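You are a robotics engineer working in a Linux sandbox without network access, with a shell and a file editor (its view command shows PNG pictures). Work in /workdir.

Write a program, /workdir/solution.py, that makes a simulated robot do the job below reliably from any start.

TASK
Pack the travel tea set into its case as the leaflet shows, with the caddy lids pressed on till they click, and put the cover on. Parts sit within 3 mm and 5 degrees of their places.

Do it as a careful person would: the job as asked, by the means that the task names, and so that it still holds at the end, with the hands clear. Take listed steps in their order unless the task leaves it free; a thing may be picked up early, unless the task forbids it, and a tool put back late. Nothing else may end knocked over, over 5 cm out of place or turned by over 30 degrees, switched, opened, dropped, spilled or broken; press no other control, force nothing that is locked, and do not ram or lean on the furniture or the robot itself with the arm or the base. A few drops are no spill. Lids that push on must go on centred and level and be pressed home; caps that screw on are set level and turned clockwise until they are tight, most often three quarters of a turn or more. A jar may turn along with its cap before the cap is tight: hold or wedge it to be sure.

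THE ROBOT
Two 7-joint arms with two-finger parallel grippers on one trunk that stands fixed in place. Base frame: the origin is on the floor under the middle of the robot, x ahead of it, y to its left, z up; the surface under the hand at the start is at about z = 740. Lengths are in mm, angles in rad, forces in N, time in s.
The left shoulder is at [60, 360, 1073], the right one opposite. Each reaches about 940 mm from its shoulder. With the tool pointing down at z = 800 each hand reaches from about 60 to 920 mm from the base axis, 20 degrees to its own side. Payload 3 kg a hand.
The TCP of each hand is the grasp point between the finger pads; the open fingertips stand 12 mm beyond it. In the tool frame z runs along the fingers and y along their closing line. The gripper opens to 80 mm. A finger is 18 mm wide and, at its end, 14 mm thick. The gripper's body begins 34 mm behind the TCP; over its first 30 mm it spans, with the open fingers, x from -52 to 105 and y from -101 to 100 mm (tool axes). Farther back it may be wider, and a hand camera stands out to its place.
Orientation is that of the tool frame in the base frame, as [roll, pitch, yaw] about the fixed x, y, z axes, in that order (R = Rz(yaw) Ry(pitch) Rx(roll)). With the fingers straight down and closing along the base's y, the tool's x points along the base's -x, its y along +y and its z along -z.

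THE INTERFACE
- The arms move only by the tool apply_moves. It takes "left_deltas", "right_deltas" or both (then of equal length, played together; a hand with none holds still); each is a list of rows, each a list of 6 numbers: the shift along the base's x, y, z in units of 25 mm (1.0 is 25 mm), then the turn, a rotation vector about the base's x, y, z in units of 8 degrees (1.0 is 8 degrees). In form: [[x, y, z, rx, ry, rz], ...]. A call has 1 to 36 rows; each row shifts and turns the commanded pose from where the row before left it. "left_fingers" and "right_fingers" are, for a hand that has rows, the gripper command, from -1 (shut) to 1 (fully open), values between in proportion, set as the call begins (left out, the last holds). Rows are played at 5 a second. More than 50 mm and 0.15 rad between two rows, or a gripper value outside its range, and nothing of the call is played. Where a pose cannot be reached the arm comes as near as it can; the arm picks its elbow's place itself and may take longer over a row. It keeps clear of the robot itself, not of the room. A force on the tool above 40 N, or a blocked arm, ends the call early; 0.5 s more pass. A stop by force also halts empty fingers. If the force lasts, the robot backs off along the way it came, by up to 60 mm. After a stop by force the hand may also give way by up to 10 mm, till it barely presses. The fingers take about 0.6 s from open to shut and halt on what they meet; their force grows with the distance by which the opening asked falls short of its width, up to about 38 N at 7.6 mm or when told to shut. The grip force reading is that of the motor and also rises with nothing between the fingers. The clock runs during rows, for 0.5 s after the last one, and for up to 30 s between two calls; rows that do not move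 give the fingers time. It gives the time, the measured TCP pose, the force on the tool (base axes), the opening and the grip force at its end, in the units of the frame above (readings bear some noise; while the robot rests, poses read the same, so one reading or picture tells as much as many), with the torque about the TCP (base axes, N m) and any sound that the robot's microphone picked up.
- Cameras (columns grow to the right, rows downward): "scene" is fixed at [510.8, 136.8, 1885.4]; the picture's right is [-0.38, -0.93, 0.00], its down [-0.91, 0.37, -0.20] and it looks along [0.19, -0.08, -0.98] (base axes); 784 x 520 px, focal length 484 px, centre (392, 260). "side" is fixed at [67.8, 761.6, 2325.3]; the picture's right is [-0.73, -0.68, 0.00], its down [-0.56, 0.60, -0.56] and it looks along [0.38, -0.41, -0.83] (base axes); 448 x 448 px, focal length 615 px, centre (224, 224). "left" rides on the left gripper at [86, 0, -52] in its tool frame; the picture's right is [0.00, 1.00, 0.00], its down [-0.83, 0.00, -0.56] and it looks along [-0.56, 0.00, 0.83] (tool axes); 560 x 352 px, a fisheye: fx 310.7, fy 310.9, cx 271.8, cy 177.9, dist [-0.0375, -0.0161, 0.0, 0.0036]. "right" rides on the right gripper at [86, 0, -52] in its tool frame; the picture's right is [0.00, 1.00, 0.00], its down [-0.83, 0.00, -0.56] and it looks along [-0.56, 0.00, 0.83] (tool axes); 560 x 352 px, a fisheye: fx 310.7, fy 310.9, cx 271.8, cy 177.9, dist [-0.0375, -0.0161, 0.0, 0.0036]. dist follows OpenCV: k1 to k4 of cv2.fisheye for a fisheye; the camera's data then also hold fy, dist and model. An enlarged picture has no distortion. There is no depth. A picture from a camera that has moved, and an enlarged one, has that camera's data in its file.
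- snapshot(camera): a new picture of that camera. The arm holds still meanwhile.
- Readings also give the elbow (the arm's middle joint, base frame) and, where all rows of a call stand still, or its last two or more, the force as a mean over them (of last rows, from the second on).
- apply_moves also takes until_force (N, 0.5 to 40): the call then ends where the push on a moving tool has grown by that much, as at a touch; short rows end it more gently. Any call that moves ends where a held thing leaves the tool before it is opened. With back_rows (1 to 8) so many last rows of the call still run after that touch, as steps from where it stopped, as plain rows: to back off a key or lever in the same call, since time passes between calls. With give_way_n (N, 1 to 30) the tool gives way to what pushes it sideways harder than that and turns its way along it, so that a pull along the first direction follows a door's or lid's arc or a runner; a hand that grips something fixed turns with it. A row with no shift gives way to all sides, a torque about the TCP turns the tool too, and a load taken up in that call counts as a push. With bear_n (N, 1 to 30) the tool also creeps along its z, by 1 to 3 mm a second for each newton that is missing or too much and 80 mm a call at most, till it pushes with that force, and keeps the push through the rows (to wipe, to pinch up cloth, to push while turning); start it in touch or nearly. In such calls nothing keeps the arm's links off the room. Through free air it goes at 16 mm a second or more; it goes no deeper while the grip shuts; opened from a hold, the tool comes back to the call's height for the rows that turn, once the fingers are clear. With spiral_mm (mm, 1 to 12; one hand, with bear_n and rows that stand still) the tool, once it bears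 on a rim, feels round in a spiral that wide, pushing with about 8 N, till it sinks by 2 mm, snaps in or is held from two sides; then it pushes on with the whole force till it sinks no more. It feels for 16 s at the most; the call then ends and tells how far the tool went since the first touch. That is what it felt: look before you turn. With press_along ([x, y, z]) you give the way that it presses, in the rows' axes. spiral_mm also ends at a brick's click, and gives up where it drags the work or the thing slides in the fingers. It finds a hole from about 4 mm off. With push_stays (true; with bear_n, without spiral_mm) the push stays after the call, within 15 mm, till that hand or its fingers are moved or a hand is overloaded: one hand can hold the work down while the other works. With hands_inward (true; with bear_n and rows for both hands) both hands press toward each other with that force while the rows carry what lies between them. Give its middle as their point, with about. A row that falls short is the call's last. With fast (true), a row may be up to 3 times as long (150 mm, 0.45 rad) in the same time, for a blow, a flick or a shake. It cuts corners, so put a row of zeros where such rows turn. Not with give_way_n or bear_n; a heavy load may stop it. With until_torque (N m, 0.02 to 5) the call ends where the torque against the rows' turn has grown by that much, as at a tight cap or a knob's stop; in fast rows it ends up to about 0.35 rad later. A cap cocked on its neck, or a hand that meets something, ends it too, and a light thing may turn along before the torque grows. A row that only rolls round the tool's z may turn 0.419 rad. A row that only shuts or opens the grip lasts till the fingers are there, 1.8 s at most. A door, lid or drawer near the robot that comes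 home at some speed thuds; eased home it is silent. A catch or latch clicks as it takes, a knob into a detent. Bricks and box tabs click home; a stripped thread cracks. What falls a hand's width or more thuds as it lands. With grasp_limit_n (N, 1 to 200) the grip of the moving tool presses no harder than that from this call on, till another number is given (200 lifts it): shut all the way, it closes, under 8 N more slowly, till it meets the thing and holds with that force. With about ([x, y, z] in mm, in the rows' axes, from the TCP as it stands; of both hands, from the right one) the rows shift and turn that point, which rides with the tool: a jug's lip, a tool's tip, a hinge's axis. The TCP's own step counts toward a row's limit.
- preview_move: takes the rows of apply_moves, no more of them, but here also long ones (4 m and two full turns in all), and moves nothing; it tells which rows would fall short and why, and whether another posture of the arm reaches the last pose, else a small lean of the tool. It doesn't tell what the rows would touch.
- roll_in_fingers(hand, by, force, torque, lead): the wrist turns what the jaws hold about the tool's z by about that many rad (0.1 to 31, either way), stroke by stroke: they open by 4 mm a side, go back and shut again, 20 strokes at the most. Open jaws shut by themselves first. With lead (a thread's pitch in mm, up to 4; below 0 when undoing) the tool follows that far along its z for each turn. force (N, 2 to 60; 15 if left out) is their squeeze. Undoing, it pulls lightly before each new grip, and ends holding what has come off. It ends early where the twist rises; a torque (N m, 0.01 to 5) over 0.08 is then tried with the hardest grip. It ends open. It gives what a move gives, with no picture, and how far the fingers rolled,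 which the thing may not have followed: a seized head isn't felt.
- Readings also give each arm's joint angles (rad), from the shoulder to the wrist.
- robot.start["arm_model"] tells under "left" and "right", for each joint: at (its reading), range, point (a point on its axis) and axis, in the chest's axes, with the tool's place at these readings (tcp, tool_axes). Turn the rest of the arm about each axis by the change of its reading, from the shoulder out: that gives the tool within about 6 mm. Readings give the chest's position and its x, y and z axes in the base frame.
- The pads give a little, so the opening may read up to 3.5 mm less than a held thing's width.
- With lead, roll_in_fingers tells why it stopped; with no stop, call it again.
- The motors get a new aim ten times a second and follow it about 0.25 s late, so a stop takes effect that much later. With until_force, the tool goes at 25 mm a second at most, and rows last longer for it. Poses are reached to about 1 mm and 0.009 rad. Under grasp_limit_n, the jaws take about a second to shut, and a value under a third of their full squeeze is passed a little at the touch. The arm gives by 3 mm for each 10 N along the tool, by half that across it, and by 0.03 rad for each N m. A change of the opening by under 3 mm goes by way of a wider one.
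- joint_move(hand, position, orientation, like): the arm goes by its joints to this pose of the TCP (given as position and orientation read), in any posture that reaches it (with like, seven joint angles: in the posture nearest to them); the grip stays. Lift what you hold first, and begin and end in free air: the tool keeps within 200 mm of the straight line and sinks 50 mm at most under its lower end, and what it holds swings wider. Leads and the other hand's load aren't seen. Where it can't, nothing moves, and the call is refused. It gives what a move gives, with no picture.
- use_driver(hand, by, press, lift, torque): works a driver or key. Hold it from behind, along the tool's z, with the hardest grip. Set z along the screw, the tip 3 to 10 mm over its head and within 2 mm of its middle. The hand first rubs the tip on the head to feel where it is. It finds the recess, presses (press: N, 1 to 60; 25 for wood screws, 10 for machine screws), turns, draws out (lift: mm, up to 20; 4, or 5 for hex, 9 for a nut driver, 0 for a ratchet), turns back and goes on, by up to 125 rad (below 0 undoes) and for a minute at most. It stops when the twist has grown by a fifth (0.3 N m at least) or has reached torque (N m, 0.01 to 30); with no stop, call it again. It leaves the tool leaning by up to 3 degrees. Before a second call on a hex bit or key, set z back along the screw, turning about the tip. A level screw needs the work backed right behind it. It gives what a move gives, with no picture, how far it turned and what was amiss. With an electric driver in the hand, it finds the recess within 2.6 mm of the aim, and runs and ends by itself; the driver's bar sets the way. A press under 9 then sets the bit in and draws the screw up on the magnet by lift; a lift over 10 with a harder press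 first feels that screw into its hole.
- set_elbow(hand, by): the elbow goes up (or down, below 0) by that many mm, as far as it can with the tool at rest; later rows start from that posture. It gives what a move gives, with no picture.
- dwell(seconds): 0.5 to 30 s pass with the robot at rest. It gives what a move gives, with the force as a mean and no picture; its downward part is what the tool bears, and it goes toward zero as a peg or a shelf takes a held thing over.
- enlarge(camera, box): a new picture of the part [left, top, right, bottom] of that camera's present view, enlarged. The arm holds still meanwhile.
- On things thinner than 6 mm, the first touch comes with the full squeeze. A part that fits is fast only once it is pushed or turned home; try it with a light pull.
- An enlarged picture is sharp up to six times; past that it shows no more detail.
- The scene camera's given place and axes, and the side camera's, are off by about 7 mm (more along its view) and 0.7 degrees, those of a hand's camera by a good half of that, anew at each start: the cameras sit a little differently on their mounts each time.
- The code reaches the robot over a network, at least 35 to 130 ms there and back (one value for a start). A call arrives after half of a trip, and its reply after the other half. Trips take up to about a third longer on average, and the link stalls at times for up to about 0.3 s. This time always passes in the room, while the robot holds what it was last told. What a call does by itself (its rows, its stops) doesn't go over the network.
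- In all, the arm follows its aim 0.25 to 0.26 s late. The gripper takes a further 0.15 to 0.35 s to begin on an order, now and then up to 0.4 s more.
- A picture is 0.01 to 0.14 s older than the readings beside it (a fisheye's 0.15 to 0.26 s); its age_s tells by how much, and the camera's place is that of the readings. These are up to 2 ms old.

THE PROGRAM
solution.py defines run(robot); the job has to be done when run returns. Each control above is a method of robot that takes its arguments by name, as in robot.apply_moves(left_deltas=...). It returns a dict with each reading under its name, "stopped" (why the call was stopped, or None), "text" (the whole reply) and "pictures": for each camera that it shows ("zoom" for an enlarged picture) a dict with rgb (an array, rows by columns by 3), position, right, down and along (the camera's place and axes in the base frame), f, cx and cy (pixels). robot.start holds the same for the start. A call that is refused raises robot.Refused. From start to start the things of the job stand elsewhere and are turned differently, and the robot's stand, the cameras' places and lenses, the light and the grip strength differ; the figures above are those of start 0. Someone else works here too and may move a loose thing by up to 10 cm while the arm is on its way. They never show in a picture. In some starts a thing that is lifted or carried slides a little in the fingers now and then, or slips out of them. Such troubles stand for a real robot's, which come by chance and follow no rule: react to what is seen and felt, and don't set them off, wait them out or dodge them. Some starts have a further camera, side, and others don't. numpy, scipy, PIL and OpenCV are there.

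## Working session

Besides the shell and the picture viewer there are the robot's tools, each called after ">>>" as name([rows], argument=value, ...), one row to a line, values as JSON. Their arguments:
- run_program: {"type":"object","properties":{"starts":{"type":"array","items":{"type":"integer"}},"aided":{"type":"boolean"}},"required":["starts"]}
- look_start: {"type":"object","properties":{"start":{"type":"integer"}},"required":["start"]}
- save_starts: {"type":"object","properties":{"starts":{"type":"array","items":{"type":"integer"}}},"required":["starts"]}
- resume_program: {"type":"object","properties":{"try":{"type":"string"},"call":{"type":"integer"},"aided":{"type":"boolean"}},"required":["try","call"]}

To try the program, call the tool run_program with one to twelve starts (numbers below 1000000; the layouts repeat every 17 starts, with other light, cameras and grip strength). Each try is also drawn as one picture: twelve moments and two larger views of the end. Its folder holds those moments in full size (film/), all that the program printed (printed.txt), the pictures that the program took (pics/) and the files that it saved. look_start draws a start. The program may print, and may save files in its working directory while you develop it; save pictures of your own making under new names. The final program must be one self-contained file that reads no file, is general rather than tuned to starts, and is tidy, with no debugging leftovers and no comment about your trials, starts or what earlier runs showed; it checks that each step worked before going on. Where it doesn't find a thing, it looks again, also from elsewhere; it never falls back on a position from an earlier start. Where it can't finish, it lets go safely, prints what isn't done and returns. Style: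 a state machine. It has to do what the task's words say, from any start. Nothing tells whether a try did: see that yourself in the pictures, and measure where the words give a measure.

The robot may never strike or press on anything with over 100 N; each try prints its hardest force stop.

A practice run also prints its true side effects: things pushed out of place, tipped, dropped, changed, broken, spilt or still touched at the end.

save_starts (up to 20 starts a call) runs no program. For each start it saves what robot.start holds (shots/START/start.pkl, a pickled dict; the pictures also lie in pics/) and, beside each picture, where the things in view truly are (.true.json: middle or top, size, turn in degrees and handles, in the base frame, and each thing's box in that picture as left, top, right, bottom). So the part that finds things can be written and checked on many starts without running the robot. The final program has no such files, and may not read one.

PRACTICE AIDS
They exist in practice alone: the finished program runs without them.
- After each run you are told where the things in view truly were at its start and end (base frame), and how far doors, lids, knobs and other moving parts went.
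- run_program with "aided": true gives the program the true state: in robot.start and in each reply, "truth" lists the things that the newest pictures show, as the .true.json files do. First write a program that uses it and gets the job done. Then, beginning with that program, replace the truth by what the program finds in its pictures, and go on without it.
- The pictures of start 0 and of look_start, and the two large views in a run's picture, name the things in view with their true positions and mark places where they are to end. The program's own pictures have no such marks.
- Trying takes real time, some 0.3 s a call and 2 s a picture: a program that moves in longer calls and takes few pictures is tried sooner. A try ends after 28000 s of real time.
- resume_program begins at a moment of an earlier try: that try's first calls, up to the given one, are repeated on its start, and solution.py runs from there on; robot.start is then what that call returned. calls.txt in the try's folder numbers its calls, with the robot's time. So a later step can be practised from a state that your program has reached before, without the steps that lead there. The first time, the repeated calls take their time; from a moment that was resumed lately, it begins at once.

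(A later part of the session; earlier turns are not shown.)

```bash
cd /workdir && cat src/d_robot.py src/e_plan.py
```

```text
# ---------------------------------------------------------------- the robot

TOOL_DOWN = np.diag([-1.0, 1.0, -1.0])
CAMERA_PLACE = np.array([86.0, 0.0, -52.0])     # in the tool frame
CAMERA_AXIS = np.array([-0.5624, 0.0, 0.8269])
FULL_OPENING = 80.0
HIGH = 910.0        # at this height of the TCP the hand clears everything on the table
ROW_UNITS = np.repeat([25.0, 8 * DEG], 3)


class Trouble(Exception):
    """Something did not go as planned; the job takes stock and tries again."""


def tool_axes(yaw, tilt=0.0, lean=0.0):
    """Fingers down, tilted about their closing line (above 0: the camera rises), then that line leaned and turned."""
    angles = np.stack(np.broadcast_arrays(yaw, lean, tilt), -1)
    return Rotation.from_euler("ZXY", angles.reshape(-1, 3)).as_matrix().reshape(*angles.shape, 3) @ TOOL_DOWN


class Arm:
    """One arm: its readings, its reach and its moves. Every move starts from the measured pose."""
    UPPER_ARM, FOREARM, FOREARM_BEND, WRIST_OFFSET, HAND_LENGTH = 326.6, 392.8, 0.2116, 88.0, 207.0

    def __init__(self, rig, name):
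        self.rig, self.name, self.side = rig, name, 1 if name == "left" else -1
        self.shoulder = np.add(rig.start["chest position"], rig.start["arm_model"][name]["point"][0])

    def reading(self, what):
        return self.rig.readings[f"{self.name}_{what}"]

    @property
    def pose(self):
        return make_pose(self.reading("position"), Rotation.from_euler("xyz", self.reading("orientation")).as_matrix())

    @property
    def width(self):
        return self.reading("width")

    def bearing(self, position):
        return np.arctan2(position[..., 1] - self.shoulder[1], position[..., 0] - self.shoulder[0])

    def posture(self, poses):
        """For tool poses, with the elbow up: the reach to spare, the sine of the wrist's bend and the hand's turn.

        The turn is that of the last joint: 0 with the camera toward the shoulder.
        """
        flange = poses[..., :3, 3] - self.HAND_LENGTH * poses[..., :3, 2]
        outward = unit(np.cross(poses[..., :3, 2], np.cross(UP, flange - self.shoulder)))
        line = flange - self.WRIST_OFFSET * outward - self.shoulder
        span = norm(line)
        cosine = (span ** 2 + self.FOREARM ** 2 - self.UPPER_ARM ** 2) / (2 * span * self.FOREARM)
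        slope = np.arcsin(line[..., 2] / span) - np.arccos(np.clip(cosine, -1, 1)) - self.FOREARM_BEND
        forearm = unit(line * (1, 1, 0)) * np.cos(slope)[..., None] + UP * np.sin(slope)[..., None]
        turn = np.arctan2(-self.side * (outward * poses[..., :3, 1]).sum(-1), -(outward * poses[..., :3, 0]).sum(-1))
        spare = self.UPPER_ARM + self.FOREARM - span
        return spare, (forearm * outward).sum(-1), wrap(turn + np.pi / 4) - np.pi / 4

    def reaches(self, poses, spare=2.0):
        left, bend, turn = self.posture(poses)
        return (left > spare) & (left < 400) & (bend > -0.15) & (turn > -202 * DEG) & (turn < 105 * DEG)

    def split(self, pose):
        """A pose as (x, y, z, yaw, tilt, lean), the yaw within the hand's range."""
        yaw, lean, tilt = Rotation.from_matrix(pose[:3, :3] @ TOOL_DOWN).as_euler("ZXY")
        middle = self.bearing(pose[:3, 3]) - self.side * np.pi / 4
        return np.r_[pose[:3, 3], wrap(yaw - middle) + middle, tilt, lean]

    def between(self, first, last, shares):
        a, b = self.split(first), self.split(last)
        return np.array([make_pose(x[:3], tool_axes(*x[3:])) for x in a + np.outer(shares, b - a)])

    def drawn_in(self, pose, radius):
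        outward = (pose[:3, 3] - self.shoulder) * (1, 1, 0)
        return shifted(pose, -unit(outward) * max(norm(outward) - radius, 0))

    def way(self, first, last, wide_load=False):
        """The stops from first to last and the poses on the way.

        The hand is drawn in first if it cannot turn far out, or if its load would sweep the back of the table.
        """
        for radius in (2000, 780, 740, 700, 660, 620)[wide_load:]:
            stops = [first, self.drawn_in(first, radius), self.drawn_in(last, radius), last]
            poses = np.vstack([self.between(a, b, np.linspace(0, 1, 30)) for a, b in zip(stops, stops[1:])])
            spare = self.posture(poses)[0]
            if spare.min() > min(spare[0], spare[-1], 10) - 1:
                break
        return stops, poses

    def route(self, stops, stride):
        """Poses, one a row, through the stops; the steps are shorter near each stop."""
        poses = [self.pose]
        for stop in stops:
            change = self.split(stop) - self.split(poses[-1])
            if len(poses) > 1 and not change.round(2).any():
                continue
            count = int(1.3 * max(norm(change[:3]) / stride, abs(change[3:]).sum() / 0.14)) + 1
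            shares = np.arange(1, count + 1) / count
            poses += list(self.between(poses[-1], stop, shares - 0.28 * np.sin(2 * np.pi * shares) / (2 * np.pi)))
        return poses

    def apply(self, rows, opening=None, **options):
        if opening is not None:
            options[f"{self.name}_fingers"] = float(np.clip(2 * opening / FULL_OPENING - 1, -1, 1))
        return self.rig.call("apply_moves", **{f"{self.name}_deltas": np.round(rows, 5).tolist()}, **options)

    def play(self, stops, stride=46.0, rest=1, **options):
        """Goes through the stops. Returns why the arm stopped early, or None."""
        poses = self.route(stops, stride)
        rows = [difference(b, a) / ROW_UNITS for a, b in zip(poses, poses[1:])] + [np.zeros(6)] * rest
        for first in range(0, len(rows), 36):
            stopped = self.apply(rows[first:first + 36], **options)["stopped"]
            if stopped:
                return stopped
        return None

    def move(self, *stops, **options):
        """Goes through the stops in free air."""
        for way in (stops, stops[-1:]):
            stopped = self.play(way, **options)
            if stopped:
                raise Trouble(f"the {self.name} arm {stopped}")
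            if norm(difference(stops[-1], self.pose) / (6, 6, 6, 0.08, 0.08, 0.08)) < 1:
                return
        raise Trouble(f"the {self.name} arm did not get where it was sent")

    def swing(self, target, **options):
        """Goes to the target high over the table."""
        self.move(*self.way(shifted(self.pose, UP * max(HIGH - self.pose[2, 3], 0)), target)[0], **options)

    def trim(self, target, point=np.zeros(3), tolerance=0.5, turn=0.9 * DEG, tries=4):
        """Brings a point of the tool's frame to where the target has it. A turn smaller than the given one is left."""
        for _ in range(tries):
            miss = carry(target, point) - carry(self.pose, point)
            if norm(difference(target, self.pose)[3:]) > turn:
                self.move(target)
            elif norm(miss * (1, 1, 0.6)) > tolerance:
                self.move(shifted(self.pose, miss))
            else:
                return

    def grip(self, opening, rows=4, **options):
        self.apply(np.zeros((rows, 6)), opening, **options)

    def viewpoint(self, target, distance, axes):
        return make_pose(target - axes @ (CAMERA_PLACE + distance * CAMERA_AXIS), axes)

    def home(self):
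        return make_pose(self.shoulder + (350, self.side * 70, -40), tool_axes(0.0))


def hand_part(block, tool):
    foot = np.r_[(block.low[:2] + block.high[:2]) / 2, block.low[2]]
    return Thing(Kind("hand", "black", [Block(block.low - foot, block.high - foot)]), tool @ make_pose(foot))


class Rig:
    """The robot's arms and cameras."""

    def __init__(self, robot):
        self.robot, self.start, self.readings = robot, robot.start, dict(robot.start)
        self.arms = [Arm(self, "left"), Arm(self, "right")]
        self.mounts = {camera: np.zeros(6) for camera in ("scene", "left", "right")}

    def call(self, control, **arguments):
        reply = getattr(self.robot, control)(**arguments)
        self.readings.update({"heard": None, **reply})
        return reply

    def lens(self, camera):
        """The camera's whole view, from where it is now."""
        data = self.start["pictures"][camera]
        for arm in self.arms:
            if arm.name == camera:
                axes = Rotation.from_euler("xyz", self.start[f"{camera}_orientation"]).as_matrix()
                moved = arm.pose @ inverse(make_pose(self.start[f"{camera}_position"], axes))
                data = dict(data, position=carry(moved, data["position"]),
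                            **{key: moved[:3, :3] @ data[key] for key in ("right", "down", "along")})
        return Lens(data, self.mounts[camera])

    def _enlarge(self, camera, low, high):
        return self.call("enlarge", camera=camera, box=np.r_[low, high].round(1).tolist())["pictures"]["zoom"]

    def look(self, camera, points):
        """An enlarged picture of the part of the camera's view that holds the points."""
        lens = self.lens(camera)
        pixels = np.clip(lens.project(points), 0, lens.size)
        low, high = pixels.min(0) - 4, pixels.max(0) + 4
        half = np.maximum(high - low, 60) / 2
        middle = np.clip((low + high) / 2, np.minimum(half, lens.size / 2), np.maximum(lens.size - half, lens.size / 2))
        data = self._enlarge(camera, np.maximum(middle - half, 0), np.minimum(middle + half, lens.size))
        blockers = [hand_part(block, arm.pose) for arm in self.arms
                    for block in fingers(arm.width) + (HAND_BODY[:1] if arm.name == camera else HAND_BODY)]
        return View(data, self.mounts[camera], blockers)

    def panorama(self, corners, mm_per_pixel=0.8):
        """The scene camera's view of a flat region, put together from enlarged pictures."""
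        lens = self.lens("scene")
        zoom = max(1.0, 1 / (mm_per_pixel * lens.pixels_per_mm(corners.mean(0))))
        outline = lens.project(corners).astype(np.float32)
        low, high = np.maximum(outline.min(0), 0), np.minimum(outline.max(0), lens.size)
        tile = lens.size / zoom
        counts = np.ceil((high - low) / (tile - 2)).astype(int)
        whole = dict(lens.data, f=lens.data["f"] * zoom, cx=(lens.data["cx"] - low[0]) * zoom,
                     cy=(lens.data["cy"] - low[1]) * zoom)
        whole["rgb"] = np.zeros((*np.ceil((high - low) * zoom).astype(int)[::-1], 3), np.uint8)
        for index in np.ndindex(*counts):
            corner = np.minimum(low + (tile - 2) * index, lens.size - tile)
            square = (corner + tile * np.array([(0, 0), (1, 0), (1, 1), (0, 1)])).astype(np.float32)
            if cv2.intersectConvexConvex(square, cv2.convexHull(outline))[0] > 0:
                data = self._enlarge("scene", corner, corner + tile)
                scale = whole["f"] / data["f"]
                warp = np.array([[scale, 0, whole["cx"] - 0.5 - scale * (data["cx"] - 0.5)],
                                 [0, scale, whole["cy"] - 0.5 - scale * (data["cy"] - 0.5)]])
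                cv2.warpAffine(data["rgb"], warp, whole["rgb"].shape[1::-1], whole["rgb"], cv2.INTER_LINEAR,
                               cv2.BORDER_TRANSPARENT)
        return View(whole, self.mounts["scene"])


# ---------------------------------------------------------------- planning grasps

class Relief:
    """The heights of things over the table, widened by a choice of margins."""

    def __init__(self, things, table):
        self.low = WORKSPACE[0] - 100
        self.heights = np.full(np.rint(np.ptp(WORKSPACE, axis=0) + 200).astype(int), table, np.float32)
        for thing in things:
            points = carry(thing.pose, thing.kind.fine_skin)
            np.maximum.at(self.heights, self._cells(points), points[:, 2].astype(np.float32))
        self.widened = {}

    def _cells(self, points):
        cells = np.clip((points[..., :2] - self.low + 0.5).astype(int), 0, np.array(self.heights.shape) - 1)
        return cells[..., 0], cells[..., 1]

    def rise(self, poses, points, margin):
        """For each pose, how far it must go up for its points to clear everything."""
        if margin not in self.widened:
            disc = norm(np.moveaxis(np.mgrid[-margin:margin + 1, -margin:margin + 1], 0, -1)) < margin + 0.5
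            self.widened[margin] = cv2.dilate(self.heights, disc.astype(np.uint8))
        placed = points @ np.swapaxes(poses[..., :3, :3], -1, -2) + poses[..., None, :3, 3]
        return (self.widened[margin][self._cells(placed)] - placed[..., 2]).max(-1)


BODY_POINTS = np.vstack([block.skin(14.0) for block in HAND_BODY])
MARGINS = {1: 6.0, 2: 3.5, 3: 2.2, 5: 1.0, 8: 0.3, 12: 0.0}      # room beside the fingers, and its cost


def finger_points(opening):
    return np.vstack([block.skin(4.6) for block in fingers(opening)])


def hand_points(opening):
    return np.vstack([finger_points(opening), BODY_POINTS])


def grasps(kind):
    """Tool poses in a thing's frame, by style and by turn about its axis, with the styles' costs."""
    yaws = np.array([0, np.pi]) if kind.across else np.arange(0, 360, 7.5) * DEG
    if kind is COVER:
        slants = [(0, lean) for lean in range(-36, 37, 6)]
    else:
        slants = [(tilt, 0) for tilt in (-26, -20, -14, -8, 0, 8, 14, 20, 26, 32, 38, 44)]
    poses, costs, firm = [], [], []
    for grip in kind.grips + kind.tugs:
        tips, offset, cost = grip
        for tilt, lean in np.array(slants) * DEG:
            for shift in {offset, -offset}:
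                axes = tool_axes(0.0, tilt, lean)
                pad = np.array([shift, 0, tips + 9 * (np.cos(tilt) + abs(np.sin(tilt)))])
                poses.append([upright(0, 0, 0, yaw) @ make_pose(pad - 3 * axes[:, 2], axes) for yaw in yaws])
                costs.append(cost + (np.hypot(tilt, lean) / (22 * DEG)) ** 2)
                firm.append(grip in kind.grips)
    return np.array(poses), np.array(costs), np.array(firm), yaws


class Manner(Enum):
    LIFT = auto()
    TUG = auto()            # pinched by its near side, it slides along the table
    DRAG = auto()           # it slides under the fingertips that press on it


@dataclass
class Plan:
    arm: Arm
    thing: Thing
    goal: np.ndarray        # the thing's pose at the end
    grasp: np.ndarray       # the tool's pose in the thing's frame
    opening: float          # of the fingers as they come down round the thing
    manner: Manner
    cost: float
    pick: np.ndarray = None     # the tool's pose when it took hold
    attempts: int = 0           # to seat the thing


class Planner:
    """Chooses the arm and the grasp that take a thing from where it is to a goal."""

    def __init__(self, arms, thing, others, table):
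        self.arms, self.thing, self.relief = arms, thing, Relief(others, table)
        self.opening = thing.kind.width + thing.kind.spread
        self.fingers = finger_points(self.opening)
        self.grasps, self.styles, self.firm, self.yaws = grasps(thing.kind)
        self.usable = np.ones(self.grasps.shape[:2], bool)
        for pose in (thing.pose, upright(*thing.position)):
            own = Relief([Thing(thing.kind, pose)], table - 100)
            self.usable &= own.rise(pose @ self.grasps, finger_points(self.opening + 4), 3) < -0.3
        self.picks = self.rate(thing.pose, True)

    def rate(self, pose, wanted):
        """For each arm, the cost of each wanted grasp on the thing at that pose, and the room beside the fingers."""
        poses, ratings = pose @ self.grasps, {}
        for arm in self.arms:
            spare, bend, turn = arm.posture(poses)
            possible = wanted & self.usable & arm.reaches(poses) & (poses[..., 2, 2] < -0.64)
            possible[possible] = arm.reaches(poses[possible] + make_pose(UP * 60) - np.eye(4))
            possible[possible] = self.relief.rise(poses[possible], BODY_POINTS, 10) < -4
            room, cost = np.zeros(possible.shape), np.full(possible.shape, np.inf)
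            for margin, price in MARGINS.items():
                possible[possible] = self.relief.rise(poses[possible], self.fingers, margin) < -1
                room[possible], cost[possible] = margin, price
            strain = 4 * np.exp(-spare.clip(0) / 8) + np.exp((0.1 - bend) / 0.2) + ((turn + 0.6) / 2.2) ** 2
            ratings[arm] = cost + strain + 40 * poses[..., 2, 1] ** 2 * (self.thing.kind is not COVER), room
        return ratings

    def akin(self, ratings):
        """The grasps that hold the thing like one of those rated possible."""
        possible = np.any([np.isfinite(cost) for cost, _ in ratings.values()], 0)
        return possible if self.thing.kind.period == 2 * np.pi else possible.any(1, keepdims=True)

    def lane_is_free(self, arm, start, goal, grasp):
        path = arm.between(start @ grasp, goal @ grasp, np.linspace(0, 1, 16))
        skin = carry(inverse(grasp), self.thing.kind.skin + UP * 3)
        return (arm.reaches(path).all() and self.relief.rise(path, skin, 8).max() < 0
                and self.relief.rise(path, hand_points(self.opening), 8).max() < -3)

    def link(self, start, picks, goal, places, may_slide=False):
        """The cheapest plan from start to goal with the rated grasps, or None."""
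        kind, plans = self.thing.kind, []
        spins = self.yaws[:, None] - self.yaws
        allowed = np.abs(wrap(spins, kind.period)) < 0.01 if kind.period else np.ones(spins.shape, bool)
        for arm in self.arms:
            (pick, room), (place, _) = picks[arm], places[arm]
            if np.isinf(pick.min() + place.min()):
                continue
            turns = arm.posture(start @ self.grasps)[2][:, :, None] - arm.posture(goal @ self.grasps)[2][:, None]
            costs = self.styles[:, None, None] + pick[:, :, None] + place[:, None] + 0.4 * abs(turns)
            costs = np.where(allowed & (self.firm | may_slide)[:, None, None], costs, np.inf)
            for style, i, j in zip(*np.unravel_index(np.argsort(costs, None)[:30], costs.shape)):
                grasp, end = self.grasps[style, i], goal @ upright(0, 0, 0, spins[j, i])
                if np.isinf(costs[style, i, j]):
                    break
                if (arm.reaches(arm.way(shifted(start @ grasp, UP * 60), shifted(end @ grasp, UP * 60))[1], 0.0).all()
                        if self.firm[style] else self.lane_is_free(arm, start, end, grasp)):
                    opening = min(self.opening + np.clip(2 * room[style, i] - 4, 0, 9), FULL_OPENING)
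                    manner = Manner.LIFT if self.firm[style] else Manner.TUG
                    plans.append(Plan(arm, self.thing, end, grasp, opening, manner, costs[style, i, j]))
                    break
        return min(plans, key=lambda plan: plan.cost, default=None)

    def direct(self, goal):
        return self.link(self.thing.pose, self.picks, goal, self.rate(goal, self.akin(self.picks)))

    def by_way_of(self, spots, goal, later=None):
        """The first leg of a way to the goal on which the thing is put down at one of the spots, or None.

        later is the planner for the second leg, if other things will stand elsewhere by then.
        """
        later, ways = later or self, []
        places = later.rate(goal, self.firm[:, None])
        if not (self.akin(self.picks).any() and self.akin(places).any()):
            return None
        for spot in islice((spot for spot in spots if self.relief.rise(spot, self.thing.kind.skin, 12) < 1), 600):
            first = self.link(self.thing.pose, self.picks, spot, self.rate(spot, self.akin(self.picks)), True)
            second = first and later.link(spot, later.rate(spot, self.akin(places)), goal, places)
            if second:
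                first.cost += second.cost
                ways.append(first)
                if len(ways) == 16:
                    break
        return min(ways, key=lambda plan: plan.cost, default=None)
```

```bash
cd /workdir && cat src/a_shapes.py
```

```text
"""Packs the travel tea set into its case in the leaflet's order and puts the cover on.

Lengths are in mm and angles in rad. A pose is a 4 x 4 matrix in the base frame.
Every thing has a 3-D model that is fitted to the edges in the pictures.
"""
from dataclasses import dataclass
from enum import Enum, auto
from functools import cached_property
from itertools import islice

import cv2
import numpy as np
from scipy.optimize import least_squares, linear_sum_assignment
from scipy.spatial.transform import Rotation

DEG = np.pi / 180
UP = np.array([0.0, 0.0, 1.0])


# ---------------------------------------------------------------- poses

def rot(vector):
    return Rotation.from_rotvec(vector).as_matrix()


def rotvec(matrix):
    return Rotation.from_matrix(matrix).as_rotvec()


def make_pose(position=(0, 0, 0), matrix=np.eye(3)):
    pose = np.eye(4)
    pose[:3, :3], pose[:3, 3] = matrix, position
    return pose


def upright(x, y, z, yaw=0.0):
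    return make_pose((x, y, z), rot(UP * yaw))


def shifted(pose, shift):
    return make_pose(pose[:3, 3] + shift, pose[:3, :3])


def nudged(pose, step):
    """The pose shifted by step[:3] and turned about its own origin by step[3:] (base axes)."""
    return make_pose(pose[:3, 3] + step[:3], rot(step[3:]) @ pose[:3, :3])


def difference(pose, origin):
    """The step that nudges origin onto pose."""
    return np.r_[pose[:3, 3] - origin[:3, 3], rotvec(pose[:3, :3] @ origin[:3, :3].T)]


def inverse(pose):
    return np.linalg.inv(pose)


def carry(pose, points):
    return points @ pose[:3, :3].T + pose[:3, 3]


def norm(vectors):
    return np.linalg.norm(vectors, axis=-1)


def unit(vectors):
    return vectors / (norm(vectors)[..., None] + 1e-12)


def wrap(angle, period=2 * np.pi):
    return (angle + period / 2) % period - period / 2


def yaw_of(pose):
    return np.arctan2(pose[1, 0] - pose[0, 1], pose[0, 0] + pose[1, 1])


def lean_of(pose):
    return np.arccos(np.clip(pose[2, 2], -1, 1))


def heading(angle):
    return np.stack([np.cos(angle), np.sin(angle), np.zeros_like(angle)], -1)


def along(corners, spacing):
    """Evenly spread points on a polyline, with their tangents."""
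    corners = np.asarray(corners, float)
    points, tangents = [], []
    for a, b in zip(corners[:-1], corners[1:]):
        count = max(1, round(norm(b - a) / spacing))
        points.append(a + (np.arange(count)[:, None] + 0.5) / count * (b - a))
        tangents.append(np.tile(unit(b - a), (count, 1)))
    return np.vstack(points), np.vstack(tangents)


def joined(pairs):
    return tuple(np.vstack(column) for column in zip(*pairs))


def circle(x, y, z, radius, spacing):
    angle = np.linspace(0, 2 * np.pi, max(12, round(2 * np.pi * radius / spacing)), endpoint=False)
    return radius * heading(angle) + (x, y, z), heading(angle + np.pi / 2)


def rectangle(x0, x1, y0, y1, z, spacing):
    return along([(x0, y0, z), (x1, y0, z), (x1, y1, z), (x0, y1, z), (x0, y0, z)], spacing)


# ---------------------------------------------------------------- solids
# A solid gives its signed distance, points on its skin, and the edges seen from an eye point.

class Section:
    """A polygon with a table of its signed distances."""
    CELL, MARGIN = 0.25, 6.0

    def __init__(self, corners):
        self.corners = np.array(corners, float)
        self.low = self.corners.min(0) - self.MARGIN
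        self.high = self.corners.max(0) + self.MARGIN
        columns, rows = np.rint((self.high - self.low) / self.CELL).astype(int) + 1
        mask = np.zeros((rows, columns), np.uint8)
        cv2.fillPoly(mask, [np.rint((self.corners - self.low) / self.CELL).astype(np.int32)], 1)
        outside, inside = (cv2.distanceTransform(m, cv2.DIST_L2, 5) for m in (1 - mask, mask))
        self.table = (outside - np.maximum(inside - 1, 0)) * self.CELL

    def distance(self, a, b):
        ca, cb = np.clip(a, self.low[0], self.high[0]), np.clip(b, self.low[1], self.high[1])
        rows = np.rint((cb - self.low[1]) / self.CELL).astype(int)
        columns = np.rint((ca - self.low[0]) / self.CELL).astype(int)
        return self.table[rows, columns] + np.maximum(abs(a - ca), abs(b - cb))


class Lathe:
    """A profile of (radius, height) turned about z; it starts and ends on the axis, from below."""

    def __init__(self, profile, creases):
        self.profile, self.creases = np.array(profile, float), creases
        self.section = Section(np.vstack([self.profile, self.profile[::-1] * (-1, 1)]))
        self.normals = unit(np.diff(self.profile, axis=0))[:, ::-1] * (1, -1)

    def distance(self, points):
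        return self.section.distance(np.hypot(points[..., 0], points[..., 1]), points[..., 2])

    def skin(self, spacing):
        rings = np.vstack([along(self.profile, spacing)[0], self.profile[1:-1]])
        return np.vstack([circle(0, 0, z, r, spacing)[0] for r, z in rings])

    def edges(self, eye):
        found = []
        for i, (r, z) in enumerate(self.profile[1:-1], 1):
            points, tangents = circle(0, 0, z, r, 2.5)
            sight = eye - points
            outward = (sight[:, :2] * points[:, :2]).sum(1) / r
            below, above = (nr * outward + nz * sight[:, 2] > 0 for nr, nz in self.normals[i - 1:i + 1])
            keep = (below != above) | (below & (i in self.creases))
            found.append((points[keep], tangents[keep]))
        for (r0, z0), (r1, z1), (nr, nz) in zip(self.profile, self.profile[1:], self.normals):
            cosine = (nr * r0 + nz * (z0 - eye[2])) / (nr * np.hypot(eye[0], eye[1]) + 1e-9)
            if abs(cosine) < 1 and abs(z1 - z0) > 2.5:
                for angle in np.arctan2(eye[1], eye[0]) + np.arccos(cosine) * np.array([-1, 1]):
                    found.append(along([r0 * heading(angle) + UP * z0, r1 * heading(angle) + UP * z1], 2.5))
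        return joined(found)


class LippedLathe(Lathe):
    """A lathe whose rim is drawn out to a pouring lip toward +x."""

    def _drawn_out(self, points, sign=1):
        angle = np.arctan2(points[..., 1], points[..., 0])
        share = np.clip(1 + (points[..., 2] - self.profile[:, 1].max()) / 18, 0, 1)
        return points + sign * (4.3 * share * np.exp(-(angle / 0.19) ** 2))[..., None] * heading(angle)

    def distance(self, points):
        return super().distance(self._drawn_out(points, -1))

    def skin(self, spacing):
        return self._drawn_out(super().skin(spacing))

    def edges(self, eye):
        points, tangents = super().edges(eye)
        return self._drawn_out(points), unit(self._drawn_out(points + 0.1 * tangents) - self._drawn_out(points))


class Tube:
    """A round bar along knots of (x, z, radius) in the plane y = 0."""

    def __init__(self, knots):
        self.knots = np.array([(x, 0, z, r) for x, z, r in knots], float)

    def distance(self, points):
        nearest = np.inf
        for a, b in zip(self.knots, self.knots[1:]):
            run = b[:3] - a[:3]
            share = np.clip((points - a[:3]) @ run / (run @ run), 0, 1)
            gap = norm(points - a[:3] - share[..., None] * run) - a[3] - share * (b[3] - a[3])
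            nearest = np.minimum(nearest, gap)
        return nearest

    def skin(self, spacing):
        spine, tangents = along(self.knots, spacing)
        across = np.cross(unit(tangents[:, :3]), (0, 1, 0))
        angles = np.arange(0, 2 * np.pi, min(spacing / self.knots[:, 3].max(), 1.0))
        return np.vstack([spine[:, :3] + spine[:, 3:] * (np.cos(a) * across + (0, np.sin(a), 0)) for a in angles])

    def edges(self, eye):
        spine, tangents = along(self.knots, 2.0)
        middle, radius, tangents = spine[:, :3], spine[:, 3:], unit(tangents[:, :3])
        side = np.cross(tangents, unit(eye - middle))
        keep = norm(side) > 0.4
        return joined([((middle + sign * radius * unit(side))[keep], tangents[keep]) for sign in (-1, 1)])


class Bar:
    """A section of (y, z) drawn out along x."""

    def __init__(self, corners, half_length, creases):
        self.section, self.half = Section(corners), half_length
        self.ring = np.array(corners + corners[:1], float)
        lines = [along([(-half_length, *corners[i]), (half_length, *corners[i])], 5.0) for i in creases]
        ends = [along(np.c_[np.full(len(self.ring), x), self.ring], 2.0) for x in (-half_length, half_length)]
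        self.lines = joined(lines + ends)

    def distance(self, points):
        return np.maximum(self.section.distance(points[..., 1], points[..., 2]), abs(points[..., 0]) - self.half)

    def skin(self, spacing):
        ring = np.vstack([along(self.ring, spacing)[0], self.ring])
        places = np.linspace(-self.half, self.half, round(2 * self.half / spacing) + 1)
        return np.vstack([np.c_[np.full(len(ring), x), ring] for x in places])

    def edges(self, eye):
        return self.lines


class Block:
    """A box between two corners, with the edges that are to be looked for."""

    def __init__(self, low, high, lines=(np.empty((0, 3)), np.empty((0, 3)))):
        self.low, self.high, self.lines = np.minimum(low, high), np.maximum(low, high), lines

    def distance(self, points):
        return np.maximum(self.low - points, points - self.high).max(-1)

    def skin(self, spacing):
        ticks = [np.linspace(a, b, int(np.ceil((b - a) / spacing)) + 1) for a, b in zip(self.low, self.high)]
        faces = [[t[[0, -1]] if i == k else t for i, t in enumerate(ticks)] for k in range(3)]
        return np.vstack([np.stack(np.meshgrid(*face), -1).reshape(-1, 3) for face in faces])

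    def edges(self, eye):
        return self.lines


class Hood(Block):
    """A box that is open below."""

    def skin(self, spacing):
        points = super().skin(spacing)
        return points[(points[:, 2] > self.low[2]) | (abs(points[:, :2]) == self.high[:2]).any(1)]


# ---------------------------------------------------------------- the tea set

CASE_TOP, CASE_RIM, POCKET_FLOOR, SLOT_FLOOR, COVER_TOP = 36.0, 26.0, 18.0, 29.0, 80.5
POCKETS = {"cup 1": (-98, -56, 22), "cup 2": (-32, -56, 22), "cup 3": (34, -56, 22),
           "blue": (103, -50, 23), "red": (103, 50, 23), "pitcher": (34, 50, 28), "teapot": (-66, 50, 33)}
SCOOP_SLOT, TEAPOT_SLOT = (-86, 26, -20, 10), (-126, -6, 41, 59)


def depth_in_pockets(points):
    """How far points of the case's frame lie inside the outline of a pocket (below 0: outside all)."""
    x, y = points[..., 0], points[..., 1]
    depths = [r - np.hypot(x - px, y - py) for px, py, r in POCKETS.values()]
    depths += [np.minimum.reduce([x - x0, x1 - x, y - y0, y1 - y]) for x0, x1, y0, y1 in (SCOOP_SLOT, TEAPOT_SLOT)]
    return np.max(depths, 0)


class Insert(Block):
    """The case's cork insert with its pockets."""

    def __init__(self):
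        outlines = [circle(x, y, CASE_TOP, r, 5.0) for x, y, r in POCKETS.values()]
        outlines += [rectangle(*box, CASE_TOP, 5.0) for box in (SCOOP_SLOT, TEAPOT_SLOT, (-135, 135, -90, 90))]
        points, tangents = joined(outlines)
        keep = depth_in_pockets(points) < 0.1
        super().__init__((-135, -90, POCKET_FLOOR), (135, 90, CASE_TOP), (points[keep], tangents[keep]))

    def distance(self, points):
        return np.maximum(super().distance(points), depth_in_pockets(points))

    def skin(self, spacing):
        points = super().skin(spacing)
        return points[depth_in_pockets(points) < 0]


@dataclass(eq=False)
class Kind:
    """A sort of thing. Its frame stands in the middle of its foot, z up."""
    name: str
    colour: str
    solids: list
    period: float = 0.0     # the turn about z after which it looks the same; 0 for a round thing
    rims: tuple = ()        # (radius, height) of the circles that it shows from above
    width: float = 0.0      # between the pads
    grips: tuple = ()       # (height of the fingertips, offset of the pads from its axis, cost)
    tugs: tuple = ()        # like grips, but good only for sliding it along the table
    spread: float = 5.0     # by how much the fingers open to leave it
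    across: bool = False    # the pads must close along its y
    squeeze: float = 20.0

    def distance(self, points):
        return np.min([solid.distance(points) for solid in self.solids], 0)

    def edges(self, eye):
        return joined([solid.edges(eye) for solid in self.solids])

    @cached_property
    def fine_skin(self):
        return np.vstack([solid.skin(1.3) for solid in self.solids])

    @cached_property
    def skin(self):
        spacing = 4.0 if self.radius < 100 else 12.0
        return np.vstack([solid.skin(spacing) for solid in self.solids])

    @cached_property
    def radius(self):
        return max(norm(solid.skin(6.0)[:, :2]).max() for solid in self.solids)

    @cached_property
    def height(self):
        return max(solid.skin(6.0)[:, 2].max() for solid in self.solids)


def caddy(colour):
    body = Lathe([(0, 0), (20, 0), (22, 2), (22, 50), (20, 50), (20, 57.3), (18.4, 59), (0, 59)], (4,))
    return Kind(colour + " caddy", colour, [body], rims=((20, 57.3),), width=44,
                grips=((30, 0, 0), (37, 0, 1)))


CASE = Kind("case", "cork", [Insert(), Block((-141, -96, 0), (141, 96, POCKET_FLOOR))]
            + [Block((x, -96, 0), (x * 141 / 135, 96, CASE_RIM)) for x in (-135, 135)]
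            + [Block((-141, y, 0), (141, y * 96 / 90, CASE_RIM)) for y in (-90, 90)], 2 * np.pi)
COVER = Kind("cover", "wood", [
    Hood((-141, -96, 0), (141, 96, COVER_TOP), joined(
        [rectangle(-141, 141, -96, 96, z, 7.0) for z in (0, COVER_TOP)]
        + [along([(x, y, 0), (x, y, COVER_TOP)], 7.0) for x in (-141, 141) for y in (-96, 96)])),
    Tube([(-50, COVER_TOP, 6), (-50, 98, 6), (-46.5, 106.5, 6), (-38, 110, 6),
          (38, 110, 6), (46.5, 106.5, 6), (50, 98, 6), (50, COVER_TOP, 6)])],
    np.pi, width=12, grips=((101, 0, 0),), spread=20.0, across=True, squeeze=200.0)
SCOOP = Kind("scoop", "wood", [
    Bar([(-8.7, 0), (8.7, 0), (14, 5.4), (14, 17.8), (11, 17.8), (11, 7.7), (7.3, 3.4), (-7.3, 3.4), (-11, 7.7),
         (-11, 17.8), (-14, 17.8), (-14, 5.4)], 55, (2, 3, 4, 9, 10, 11))],
    np.pi, width=28, across=True,
    grips=((11, 0, 0), (12.5, 0, 1), (11, 12, 0.5), (11, 24, 1.2), (11, 34, 2.2), (11, 44, 4)))
CUP = Kind("cup", "green", [
    Lathe([(0, 0), (12.1, 0), (13.3, 1), (26.3, 30.9), (25.7, 32), (24.3, 32), (23.9, 31.1), (13.9, 9.3), (0, 9.3)],
          (7,))],
    rims=((26.3, 31.5),), width=53, grips=((23, 0, 0), (25, 0, 1)))
BLUE_CADDY, RED_CADDY = caddy("blue"), caddy("red")
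CADDY_LID = Kind("caddy lid", "gold", [
    Lathe([(0, 9.5), (20.3, 9.5), (20.3, 0), (23, 0), (23, 12.2), (21.5, 14.4), (0, 14.4)], (5,))],
    rims=((23, 12.2),), width=46, grips=((2.5, 0, 0), (4, 0, 1)), squeeze=30.0)
PITCHER = Kind("pitcher", "green", [
    LippedLathe([(0, 0), (24, 0), (27, 2.8), (27, 57.1), (26.3, 58), (24.5, 58), (24, 57.1), (24, 5.2), (0, 5.2)],
                (7,))],
    2 * np.pi, rims=((27, 57.5), (24.3, 57.5)), width=54, grips=((30, 0, 0), (38, 0, 1)))
TEAPOT = Kind("teapot", "green", [
    Lathe([(0, 0), (22.6, 0), (32, 13.2), (32, 33.2), (24.4, 49.5), (21.6, 50), (29.5, 33), (29.5, 14), (21, 3),
           (0, 3)], (5,)),
    Tube([(-30, 36.1, 3.3), (-44, 39.1, 3.3), (-51, 37.3, 3.3), (-54.3, 31, 3.3), (-53.8, 23, 3.3), (-49.1, 16.5, 3.3),
          (-32, 14.4, 3.3)]),
    Tube([(32, 21, 6.2), (42, 25.4, 6), (45.4, 28.6, 5.6), (53, 44.5, 3.7)])],
    2 * np.pi, rims=((21.7, 50),), width=64, squeeze=30.0,
    grips=((22.5, 0, 0), (25, 0, 1), (22.5, 5, 1.5), (27, 0, 3), (13, 0, 0), (13, 6, 1)),
    tugs=((10, 16, 1), (10, 22, 2), (15, 22, 3), (10, 25, 4), (15, 25, 5), (10, 28, 7)))
STRAINER = Kind("strainer", "steel", [
    Lathe([(0, 0), (14.5, 0), (23, 13), (23, 17.6), (28.7, 17.6), (28.7, 26.6), (21, 26.6), (21, 14), (13.4, 2.4),
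           (0, 2.4)], (4, 5, 6, 8))],
    rims=((28.7, 26.6), (21, 26.6)), width=57.6, grips=((16, 0, 0), (19.5, 0, 1)))
INFUSER = Kind("infuser", "steel", [
    Lathe([(0, 0), (16.5, 0), (20, 5), (20, 34.3), (24.1, 34.3), (24.1, 43.3), (17.8, 43.3), (17.8, 2), (0, 2)],
          (4, 5, 6))],
    rims=((24.1, 43.3), (17.8, 43.3)), width=48.2, grips=((35.5, 0, 0), (37, 0, 1)))
TEAPOT_LID = Kind("teapot lid", "green", [
    Lathe([(0, 0), (15, 0), (16.5, 2), (16.5, 6), (24.3, 6), (24.3, 8.8), (6, 14.5), (7, 17), (7, 24.4), (5.8, 25.6),
           (0, 25.6)], ())],
    rims=((24.3, 7.5),), width=14, grips=((16.5, 0, 0), (18, 0, 1)))


@dataclass(eq=False)
class Thing:
    kind: Kind
    pose: np.ndarray
    match: float = 0.0      # the share of its edges that the last fit found
    edges_seen: int = 0     # how many points of its edges that fit had in view

    @property
    def position(self):
        return self.pose[:3, 3]

    @property
    def middle(self):
        return carry(self.pose, UP * self.kind.height / 2)

    def distance(self, points):
        return self.kind.distance(carry(inverse(self.pose), points))

    def skin(self):
        return carry(self.pose, self.kind.skin)


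def fingers(opening):
    """Both fingers in the tool frame, each as a pad and two steps of its shank."""
    half = opening / 2
    steps = ((9, 0, 14.5, 12, -6), (10, 0, 21, -6, -14), (11, 0, 26.5, -14, -34))
    return [Block((-x, side * (half + inner), z0), (x, side * (half + outer), z1))
            for side in (-1, 1) for x, inner, outer, z0, z1 in steps]


HAND_BODY = [Block((-19, -103, -34), (19, 103, -60)), Block((-26, -103, -60), (26, 103, -105)),
             Block((-52, -17, -43), (-27, 17, -86)), Block((26, -16, -70), (76, 16, -100)),
             Block((74, -16, -46), (109, 16, -85)), Block((-48, -48, -105), (48, 48, -200))]
```

```bash
cd /workdir && cat src/b_vision.py src/c_search.py
```

```text
# ---------------------------------------------------------------- pictures

def sample(image, pixels):
    """Bilinear values of an image at an array of pixels."""
    flat = pixels.reshape(-1, 2).astype(np.float32)
    grid = np.pad(flat, ((0, -len(flat) % 1000 or 1000), (0, 0))).reshape(-1, 1000, 2)
    values = cv2.remap(image, grid, None, cv2.INTER_LINEAR, borderMode=cv2.BORDER_REPLICATE)
    return values.reshape(-1, *image.shape[2:])[:len(flat)].reshape(*pixels.shape[:-1], *image.shape[2:])


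class Lens:
    """A camera's place and projection, with the correction (shift, turn) of its mount."""

    def __init__(self, data, mount):
        self.data = data
        u, _, vt = np.linalg.svd(np.array([data["right"], data["down"], data["along"]]))
        self.given_axes = u @ vt
        self.centre = np.array([data["cx"], data["cy"]]) - 0.5
        self.size = np.array(data["rgb"].shape[1::-1])
        self.remount(mount)

    def remount(self, mount):
        self.axes = rot(mount[3:]) @ self.given_axes
        self.eye = self.data["position"] + mount[:3] @ self.given_axes

    def project(self, points):
        local = (points - self.eye) @ self.axes.T
        if self.data.get("model") != "fisheye":
            return self.centre + self.data["f"] * local[..., :2] / np.maximum(local[..., 2:], 1.0)
        angle = np.arctan2(norm(local[..., :2]), local[..., 2])
        bent = angle * (1 + sum(k * angle ** (2 * i + 2) for i, k in enumerate(self.data["dist"])))
        return self.centre + unit(local[..., :2]) * bent[..., None] * (self.data["f"], self.data["fy"])

    def pixels_per_mm(self, point):
        return self.data["f"] / max((point - self.eye) @ self.axes[2], 20.0)

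    def covers(self, pixels, border=3):
        return ((pixels > border) & (pixels < self.size - 1 - border)).all(-1)


class View(Lens):
    """An undistorted picture. blockers are things of the robot that hide parts of it."""
    FAINT = 7.0     # an edge of this many grey levels counts half

    def __init__(self, data, mount, blockers=()):
        super().__init__(data, mount)
        self.blockers, self.image, self.levels = list(blockers), data["rgb"].astype(np.float32), {}

    @cached_property
    def smooth(self):
        return cv2.GaussianBlur(self.image, (0, 0), 0.7)

    def edge_field(self, blur):
        blur = max(0.8, round(blur * 2) / 2)
        if blur not in self.levels:
            self.levels[blur] = edge_field(self.image, blur)
        return self.levels[blur]

    def on_plane(self, pixels, z):
        rays = np.concatenate([(pixels - self.centre) / self.data["f"], np.ones_like(pixels[..., :1])], -1) @ self.axes
        return self.eye + rays * ((z - self.eye[2]) / np.minimum(rays[..., 2:], -1e-3))

    def visible(self, points, owner, others):
        """Which points of the owner lie in the picture with nothing in front of them."""
        seen = self.covers(self.project(points))
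        sight = unit(self.eye - points)
        for thing in [owner, *others, *self.blockers]:
            size = np.hypot(thing.kind.radius, thing.kind.height / 2) + 2
            ahead = ((thing.middle - points) * sight).sum(1)
            near = seen & (ahead > -size) & (norm(thing.middle - points - ahead[:, None] * sight) < size)
            if near.any():
                steps = np.maximum(ahead[near, None] + np.linspace(-size, size, 48), 1.0)
                steps = np.minimum(steps, norm(self.eye - points[near])[:, None])
                depth = thing.distance(points[near, None] + steps[..., None] * sight[near, None]).min(1)
                seen[near] = depth > (-0.3 if thing is owner else 0.7)
        return seen

    def outline(self, thing, others):
        """The thing's visible edges: points in its own frame, their pixels and their normals."""
        points, tangents = thing.kind.edges(carry(inverse(thing.pose), self.eye))
        keep = self.visible(carry(thing.pose, points), thing, others)
        points, tangents = points[keep], tangents[keep]
        pixels = self.project(carry(thing.pose, points))
        run = unit(self.project(carry(thing.pose, points + 0.2 * tangents)) - pixels)
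        return points, pixels, run[:, ::-1] * (-1, 1)

    def nearest_edges(self, pixels, normals, reach):
        """For each pixel, the way along its normal to the best edge within reach, and that edge's contrast."""
        ticks = np.arange(-round(2 * reach) - 3, round(2 * reach) + 4) / 2
        colours = sample(self.smooth, pixels[:, None] + ticks[:, None] * normals[:, None])
        contrast = norm(colours[:, 4:] - colours[:, :-4])
        before, here, after, ticks = contrast[:, :-2], contrast[:, 1:-1], contrast[:, 2:], ticks[3:-3]
        merit = np.sqrt(here) * ((here >= before) & (here > after)) / (1 + (ticks / reach) ** 2)
        best = np.arange(len(pixels)), merit.argmax(1)
        bend = np.minimum(before[best] - 2 * here[best] + after[best], -1e-6)
        way = ticks[best[1]] + np.clip(0.25 * (before[best] - after[best]) / bend, -0.25, 0.25)
        return way, here[best] * (merit[best] > 0)


def edge_field(image, blur):
    """Per pixel, the doubled direction of the colour gradient; its length nears 1 on a clear edge."""
    smooth = cv2.GaussianBlur(image, (0, 0), blur)
    gx, gy = (cv2.Sobel(smooth, cv2.CV_32F, i, 1 - i, scale=blur / 3.2) for i in (1, 0))
    xx, yy, xy = ((a * b).sum(2) for a, b in ((gx, gx), (gy, gy), (gx, gy)))
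    return np.dstack([xx - yy, 2 * xy]) / (xx + yy + 3 * (2 * View.FAINT) ** 2)[..., None]


def doubled(normals):
    return np.stack([normals[..., 0] ** 2 - normals[..., 1] ** 2, 2 * normals[..., 0] * normals[..., 1]], -1)


# ---------------------------------------------------------------- fitting models to pictures

def slide(thing, view, others, reach, cell, axes=np.eye(3)[:2]):
    """Shifts the thing over a grid along two axes to where its edges agree best. Returns the agreement."""
    points, pixels, normals = view.outline(thing, others)
    if len(points) < 12:
        return 0.0
    world = carry(thing.pose, points)
    ticks = np.arange(-reach, reach + cell / 2, cell)
    shifts = np.stack(np.meshgrid(ticks, ticks), -1).reshape(-1, 2)
    slopes = np.stack([view.project(world + axis) - pixels for axis in axes])
    edges = view.edge_field(0.6 * cell * view.pixels_per_mm(thing.middle))
    agreement = (sample(edges, pixels + np.tensordot(shifts, slopes, 1)) * doubled(normals)).sum(2).mean(1)
    thing.pose = shifted(thing.pose, shifts[agreement.argmax()] @ axes)
    return agreement.max()


def swivel(thing, view, others, turns, reach, cell):
    """Like slide, trying each of the turns about the vertical as well."""
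    trials = [Thing(thing.kind, nudged(thing.pose, np.r_[0, 0, 0, UP * turn])) for turn in turns]
    agreements = [slide(trial, view, others, reach, cell) for trial in trials]
    thing.pose = trials[int(np.argmax(agreements))].pose
    return max(agreements)


STANDING = np.array([20, 20, 0.001, 1e-5, 1e-5, 0.3])
FREE = np.array([20, 20, 20, 0.3, 0.3, 0.3])


def fit(thing, views, others, slack=STANDING, reaches=(2.0, 1.2, 0.7, 0.5)):
    """Refines the thing's pose on the edges of the views and sets its match.

    slack is how far it may shift along and turn about the base axes for the price of one misfit edge.
    """
    pivot = make_pose(UP * thing.kind.height / 2)
    start, step = thing.pose @ pivot, np.zeros(6)
    probes = np.diag([0.1, 0.1, 0.1, 0.002, 0.002, 0.002])

    def placed(change):
        return nudged(start, change) @ inverse(pivot)

    for reach in reaches:
        rows, misses, weights = [], [], []
        for view in views:
            scale = view.pixels_per_mm(thing.middle)
            points, pixels, normals = view.outline(thing, others)
            way, contrast = view.nearest_edges(pixels, normals, max(reach * scale, 1.5))
            slopes = [((view.project(carry(placed(step + p), points)) - pixels) * normals).sum(1) / p.sum()
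                      for p in probes]
            spread = max(0.25 * reach * scale, 0.45)
            rows.append(np.stack(slopes, 1) / spread)
            misses.append(way / spread)
            weights.append(contrast ** 2 / (contrast ** 2 + View.FAINT ** 2))
        rows, misses, weights = np.vstack(rows), np.concatenate(misses), np.concatenate(weights)
        thing.edges_seen = len(misses)
        if len(misses) < 12:
            thing.match = 0.0
            return 0.0
        stiffness = np.diag(1 / np.asarray(slack, float) ** 2)
        if not thing.kind.period:
            stiffness[3:, 3:] += 1e8 * np.outer(thing.pose[:3, 2], thing.pose[:3, 2])
        change = np.zeros(6)
        for _ in range(6):
            trust = weights / (1 + (misses - rows @ change) ** 2)
            change = np.linalg.solve(rows.T * trust @ rows + stiffness, rows.T * trust @ misses - stiffness @ step)
        step += change
        thing.pose = placed(step)
    thing.match = float(np.mean(weights * (abs(misses - rows @ change) < 2)))
    return thing.match


def calibrate(views, case, others, mount, case_slack):
    """Finds the correction of one camera's mount, and refines the case's pose, from its views of the case.

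    Returns the correction and the misfit that is left, in pixels.
    """
    marks = []
    for view in views:
        seen = Thing(CASE, case.pose)
        swivel(seen, view, others, np.arange(-4.5, 4.6, 1.5) * DEG, 48, 3.0)
        if fit(seen, [view], others, FREE, (5, 3, 2, 1.2, 0.8, 0.8)) < 0.6:
            return mount, np.inf
        points, pixels, normals = view.outline(seen, others)
        way, contrast = view.nearest_edges(pixels, normals, 1.5)
        good = (contrast > 2 * View.FAINT) & (abs(way) < 1)
        marks.append((view, points[good], (pixels + way[:, None] * normals)[good], normals[good]))
    slack = np.r_[5, 5, 5, np.full(3, 0.5 * DEG), case_slack]

    def misses(x):
        pose, found = nudged(case.pose, x[6:] * slack[6:]), []
        for view, points, pixels, normals in marks:
            view.remount(x[:6] * slack[:6])
            found.append(((view.project(carry(pose, points)) - pixels) * normals).sum(1))
        return np.concatenate([*found, x * 0.7])

    best = least_squares(misses, np.zeros(12))
    left = misses(best.x)[:-12]
    if norm(best.x[:6]) > 7:
        return mount, np.inf
    case.pose = nudged(case.pose, best.x[6:] * slack[6:])
    return best.x[:6] * slack[:6], float(np.sqrt(np.mean(left ** 2)))


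# ---------------------------------------------------------------- searching the table

WORKSPACE = np.array([(560.0, -660.0), (1100.0, 560.0)])
HUES = {"green": (110, 185), "gold": (66, 105), "cork": (53, 72), "wood": (25, 56), "red": (-20, 28),
        "blue": (-155, -80)}     # direction, in degrees, of (log red/green, log green/blue) seen from grey


def tint(colours):
    return np.log((colours[..., :2] + 4) / (colours[..., 1:] + 4))


def has_colour(tints, colour):
    strength = norm(tints)
    if colour == "steel":
        return strength < 0.12
    low, high = HUES[colour]
    hue = np.arctan2(tints[..., 1], tints[..., 0]) / DEG
    return ((hue - low) % 360 < high - low) & (strength > (0.08 if colour == "green" else 0.2))


def workspace_grid(z, cell):
    x, y = (np.arange(low, high, cell) for low, high in WORKSPACE.T)
    return np.stack([*np.meshgrid(x, y, indexing="ij"), np.full((len(x), len(y)), z)], -1)


def peaks(score, floor, apart, most):
    """The highest local maxima of an image, as (row, column)."""
    tops = (score >= cv2.dilate(score, np.ones((apart, apart), np.uint8))) & (score > floor)
    return np.argwhere(tops)[np.argsort(-score[tops])[:most]]


class Search:
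    """Finds things on the table in one view."""

    def __init__(self, view, table):
        self.view, self.table = view, table
        colours, inside = self.flat(table, 8.0)
        tints = tint(colours[inside])
        self.grey = np.median(np.vstack([tints[norm(tints) < 0.25], (0, 0)]), 0)

    def flat(self, z, cell):
        """The view laid out on the level plane at z (rows along x), and where it shows that plane."""
        pixels = self.view.project(workspace_grid(z, cell))
        colours = sample(self.view.smooth, pixels)
        return colours, self.view.covers(pixels) & (colours.sum(-1) > 3)

    def mask(self, colour, z, cell):
        colours, inside = self.flat(z, cell)
        return has_colour(tint(colours) - self.grey, colour) & inside

    def colour_share(self, thing, others):
        """The share of the thing's visible skin that has its colour."""
        points = thing.skin()
        points = points[::max(1, len(points) // 300)]
        points = points[self.view.visible(points, thing, others)]
        tints = tint(sample(self.view.smooth, self.view.project(points))) - self.grey
        return has_colour(tints, thing.kind.colour).mean() if len(points) > 5 else 0.0

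    def ring_guesses(self, kind):
        """Places where the circles of a round thing show."""
        score = 0.0
        for radius, height in kind.rims:
            offsets = np.stack(np.mgrid[-32:33, -32:33][::-1], -1).astype(float)
            ring = np.exp(-(norm(offsets) - radius) ** 2)
            kernel = doubled(unit(offsets)) * (ring / ring.sum())[..., None]
            edges = edge_field(self.flat(self.table + height, 1.0)[0], 0.8)
            score = score + sum(cv2.filter2D(edges[..., k], -1, kernel[..., k]) for k in (0, 1)) / len(kind.rims)
        return [upright(*(WORKSPACE[0] + peak), self.table) for peak in peaks(score, 0.12, 9, 24)]

    def shape_guesses(self, kind, cell, height):
        """Places and turns at which the top of an oblong thing fills a patch of its colour."""
        mask = self.mask(kind.colour, self.table + height, cell).astype(np.float32)
        half = int(kind.radius / cell) + 9
        offsets = np.stack([*np.mgrid[-half:half + 1, -half:half + 1] * cell, np.zeros((2 * half + 1,) * 2)], -1)
        low, high = kind.skin.min(0), kind.skin.max(0)
        best, best_yaw = np.zeros_like(mask), np.zeros_like(mask)
        for yaw in np.arange(0, kind.period, 5 * DEG):
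            local = offsets @ rot(UP * yaw)
            outside = Block(low - UP, high).distance(local * (1, 1, 0) + UP * high[2] / 2)
            top = (outside < 0) & (depth_in_pockets(local) < 0 if kind is CASE else True)
            around = ~top & (outside < 8 * cell)
            kernel = top / top.sum() - 0.7 * around / around.sum()
            score = cv2.filter2D(mask, -1, kernel, borderType=cv2.BORDER_CONSTANT)
            best_yaw[score > best], best = yaw, np.maximum(score, best)
        return [upright(*(WORKSPACE[0] + peak * cell), self.table, best_yaw[tuple(peak)])
                for peak in peaks(best, 0.3, 15, 3)]

    def guesses(self, kind):
        if kind.rims:
            return self.ring_guesses(kind)
        return self.shape_guesses(kind, *{CASE: (3.0, CASE_TOP), COVER: (3.0, 41.0), SCOOP: (1.5, 12.0)}[kind])

    def has_its_colour(self, thing, others):
        return self.colour_share(thing, others) > {"red": 0.08, "blue": 0.08, "wood": 0.45}.get(thing.kind.colour, 0.68)

    def settle(self, thing, others):
        """Fits a guess. Returns the evidence for it: the edges found, less a price for those missed."""
        if thing.kind in (TEAPOT, PITCHER):
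            swivel(thing, self.view, others, np.arange(0, 360, 8) * DEG, 3, 1.0)
            fit(thing, [self.view], others)
            swivel(thing, self.view, others, np.r_[-4:5:2, 176:185:2] * DEG, 0.5, 0.5)
        elif thing.kind.period:
            swivel(thing, self.view, others, np.arange(-4, 4.1, 2) * DEG, thing.kind.radius / 4, 2.0)
        else:
            slide(thing, self.view, others, 3, 1.0)
        fit(thing, [self.view], others)
        return thing.edges_seen * (thing.match - 0.4) * self.has_its_colour(thing, others)

    def find(self, wanted, known):
        """The things, of the wanted kinds and beside the known ones, that the view shows."""
        sites = []
        for kind in dict.fromkeys(wanted):
            guesses = (Thing(kind, pose) for pose in self.guesses(kind))
            likely = (thing for thing in guesses if not overlaps(thing, known)
                      and (kind.radius > 50 and not kind.rims or self.has_its_colour(thing, known)))
            for thing in islice(likely, wanted.count(kind) + 4):
                evidence = self.settle(thing, known)
                if evidence > 4 and not overlaps(thing, known):
                    sites.append((evidence, thing))
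        groups = []
        for evidence, thing in sorted(sites, key=lambda site: -site[0]):
            group = next((group for first, group in groups if overlaps(thing, [first])), None)
            if group is None:
                groups.append((thing, group := {}))
            group.setdefault(thing.kind, (evidence, thing))
        table = np.array([[group.get(kind, (0,))[0] for kind in wanted] for _, group in groups]).reshape(-1, len(wanted))
        return [groups[i][1][wanted[j]][1] for i, j in zip(*linear_sum_assignment(-table)) if table[i, j] > 0]


def overlaps(thing, others):
    """Whether the thing would stand where one of the others does."""
    for other in others:
        if norm(thing.middle[:2] - other.middle[:2]) < thing.kind.radius + other.kind.radius:
            for a, b in ((thing, other), (other, thing)):
                hull = cv2.convexHull(a.skin()[:, :2].astype(np.float32))
                if cv2.pointPolygonTest(hull, tuple(b.middle[:2]), True) > -8:
                    return True
    return False
```

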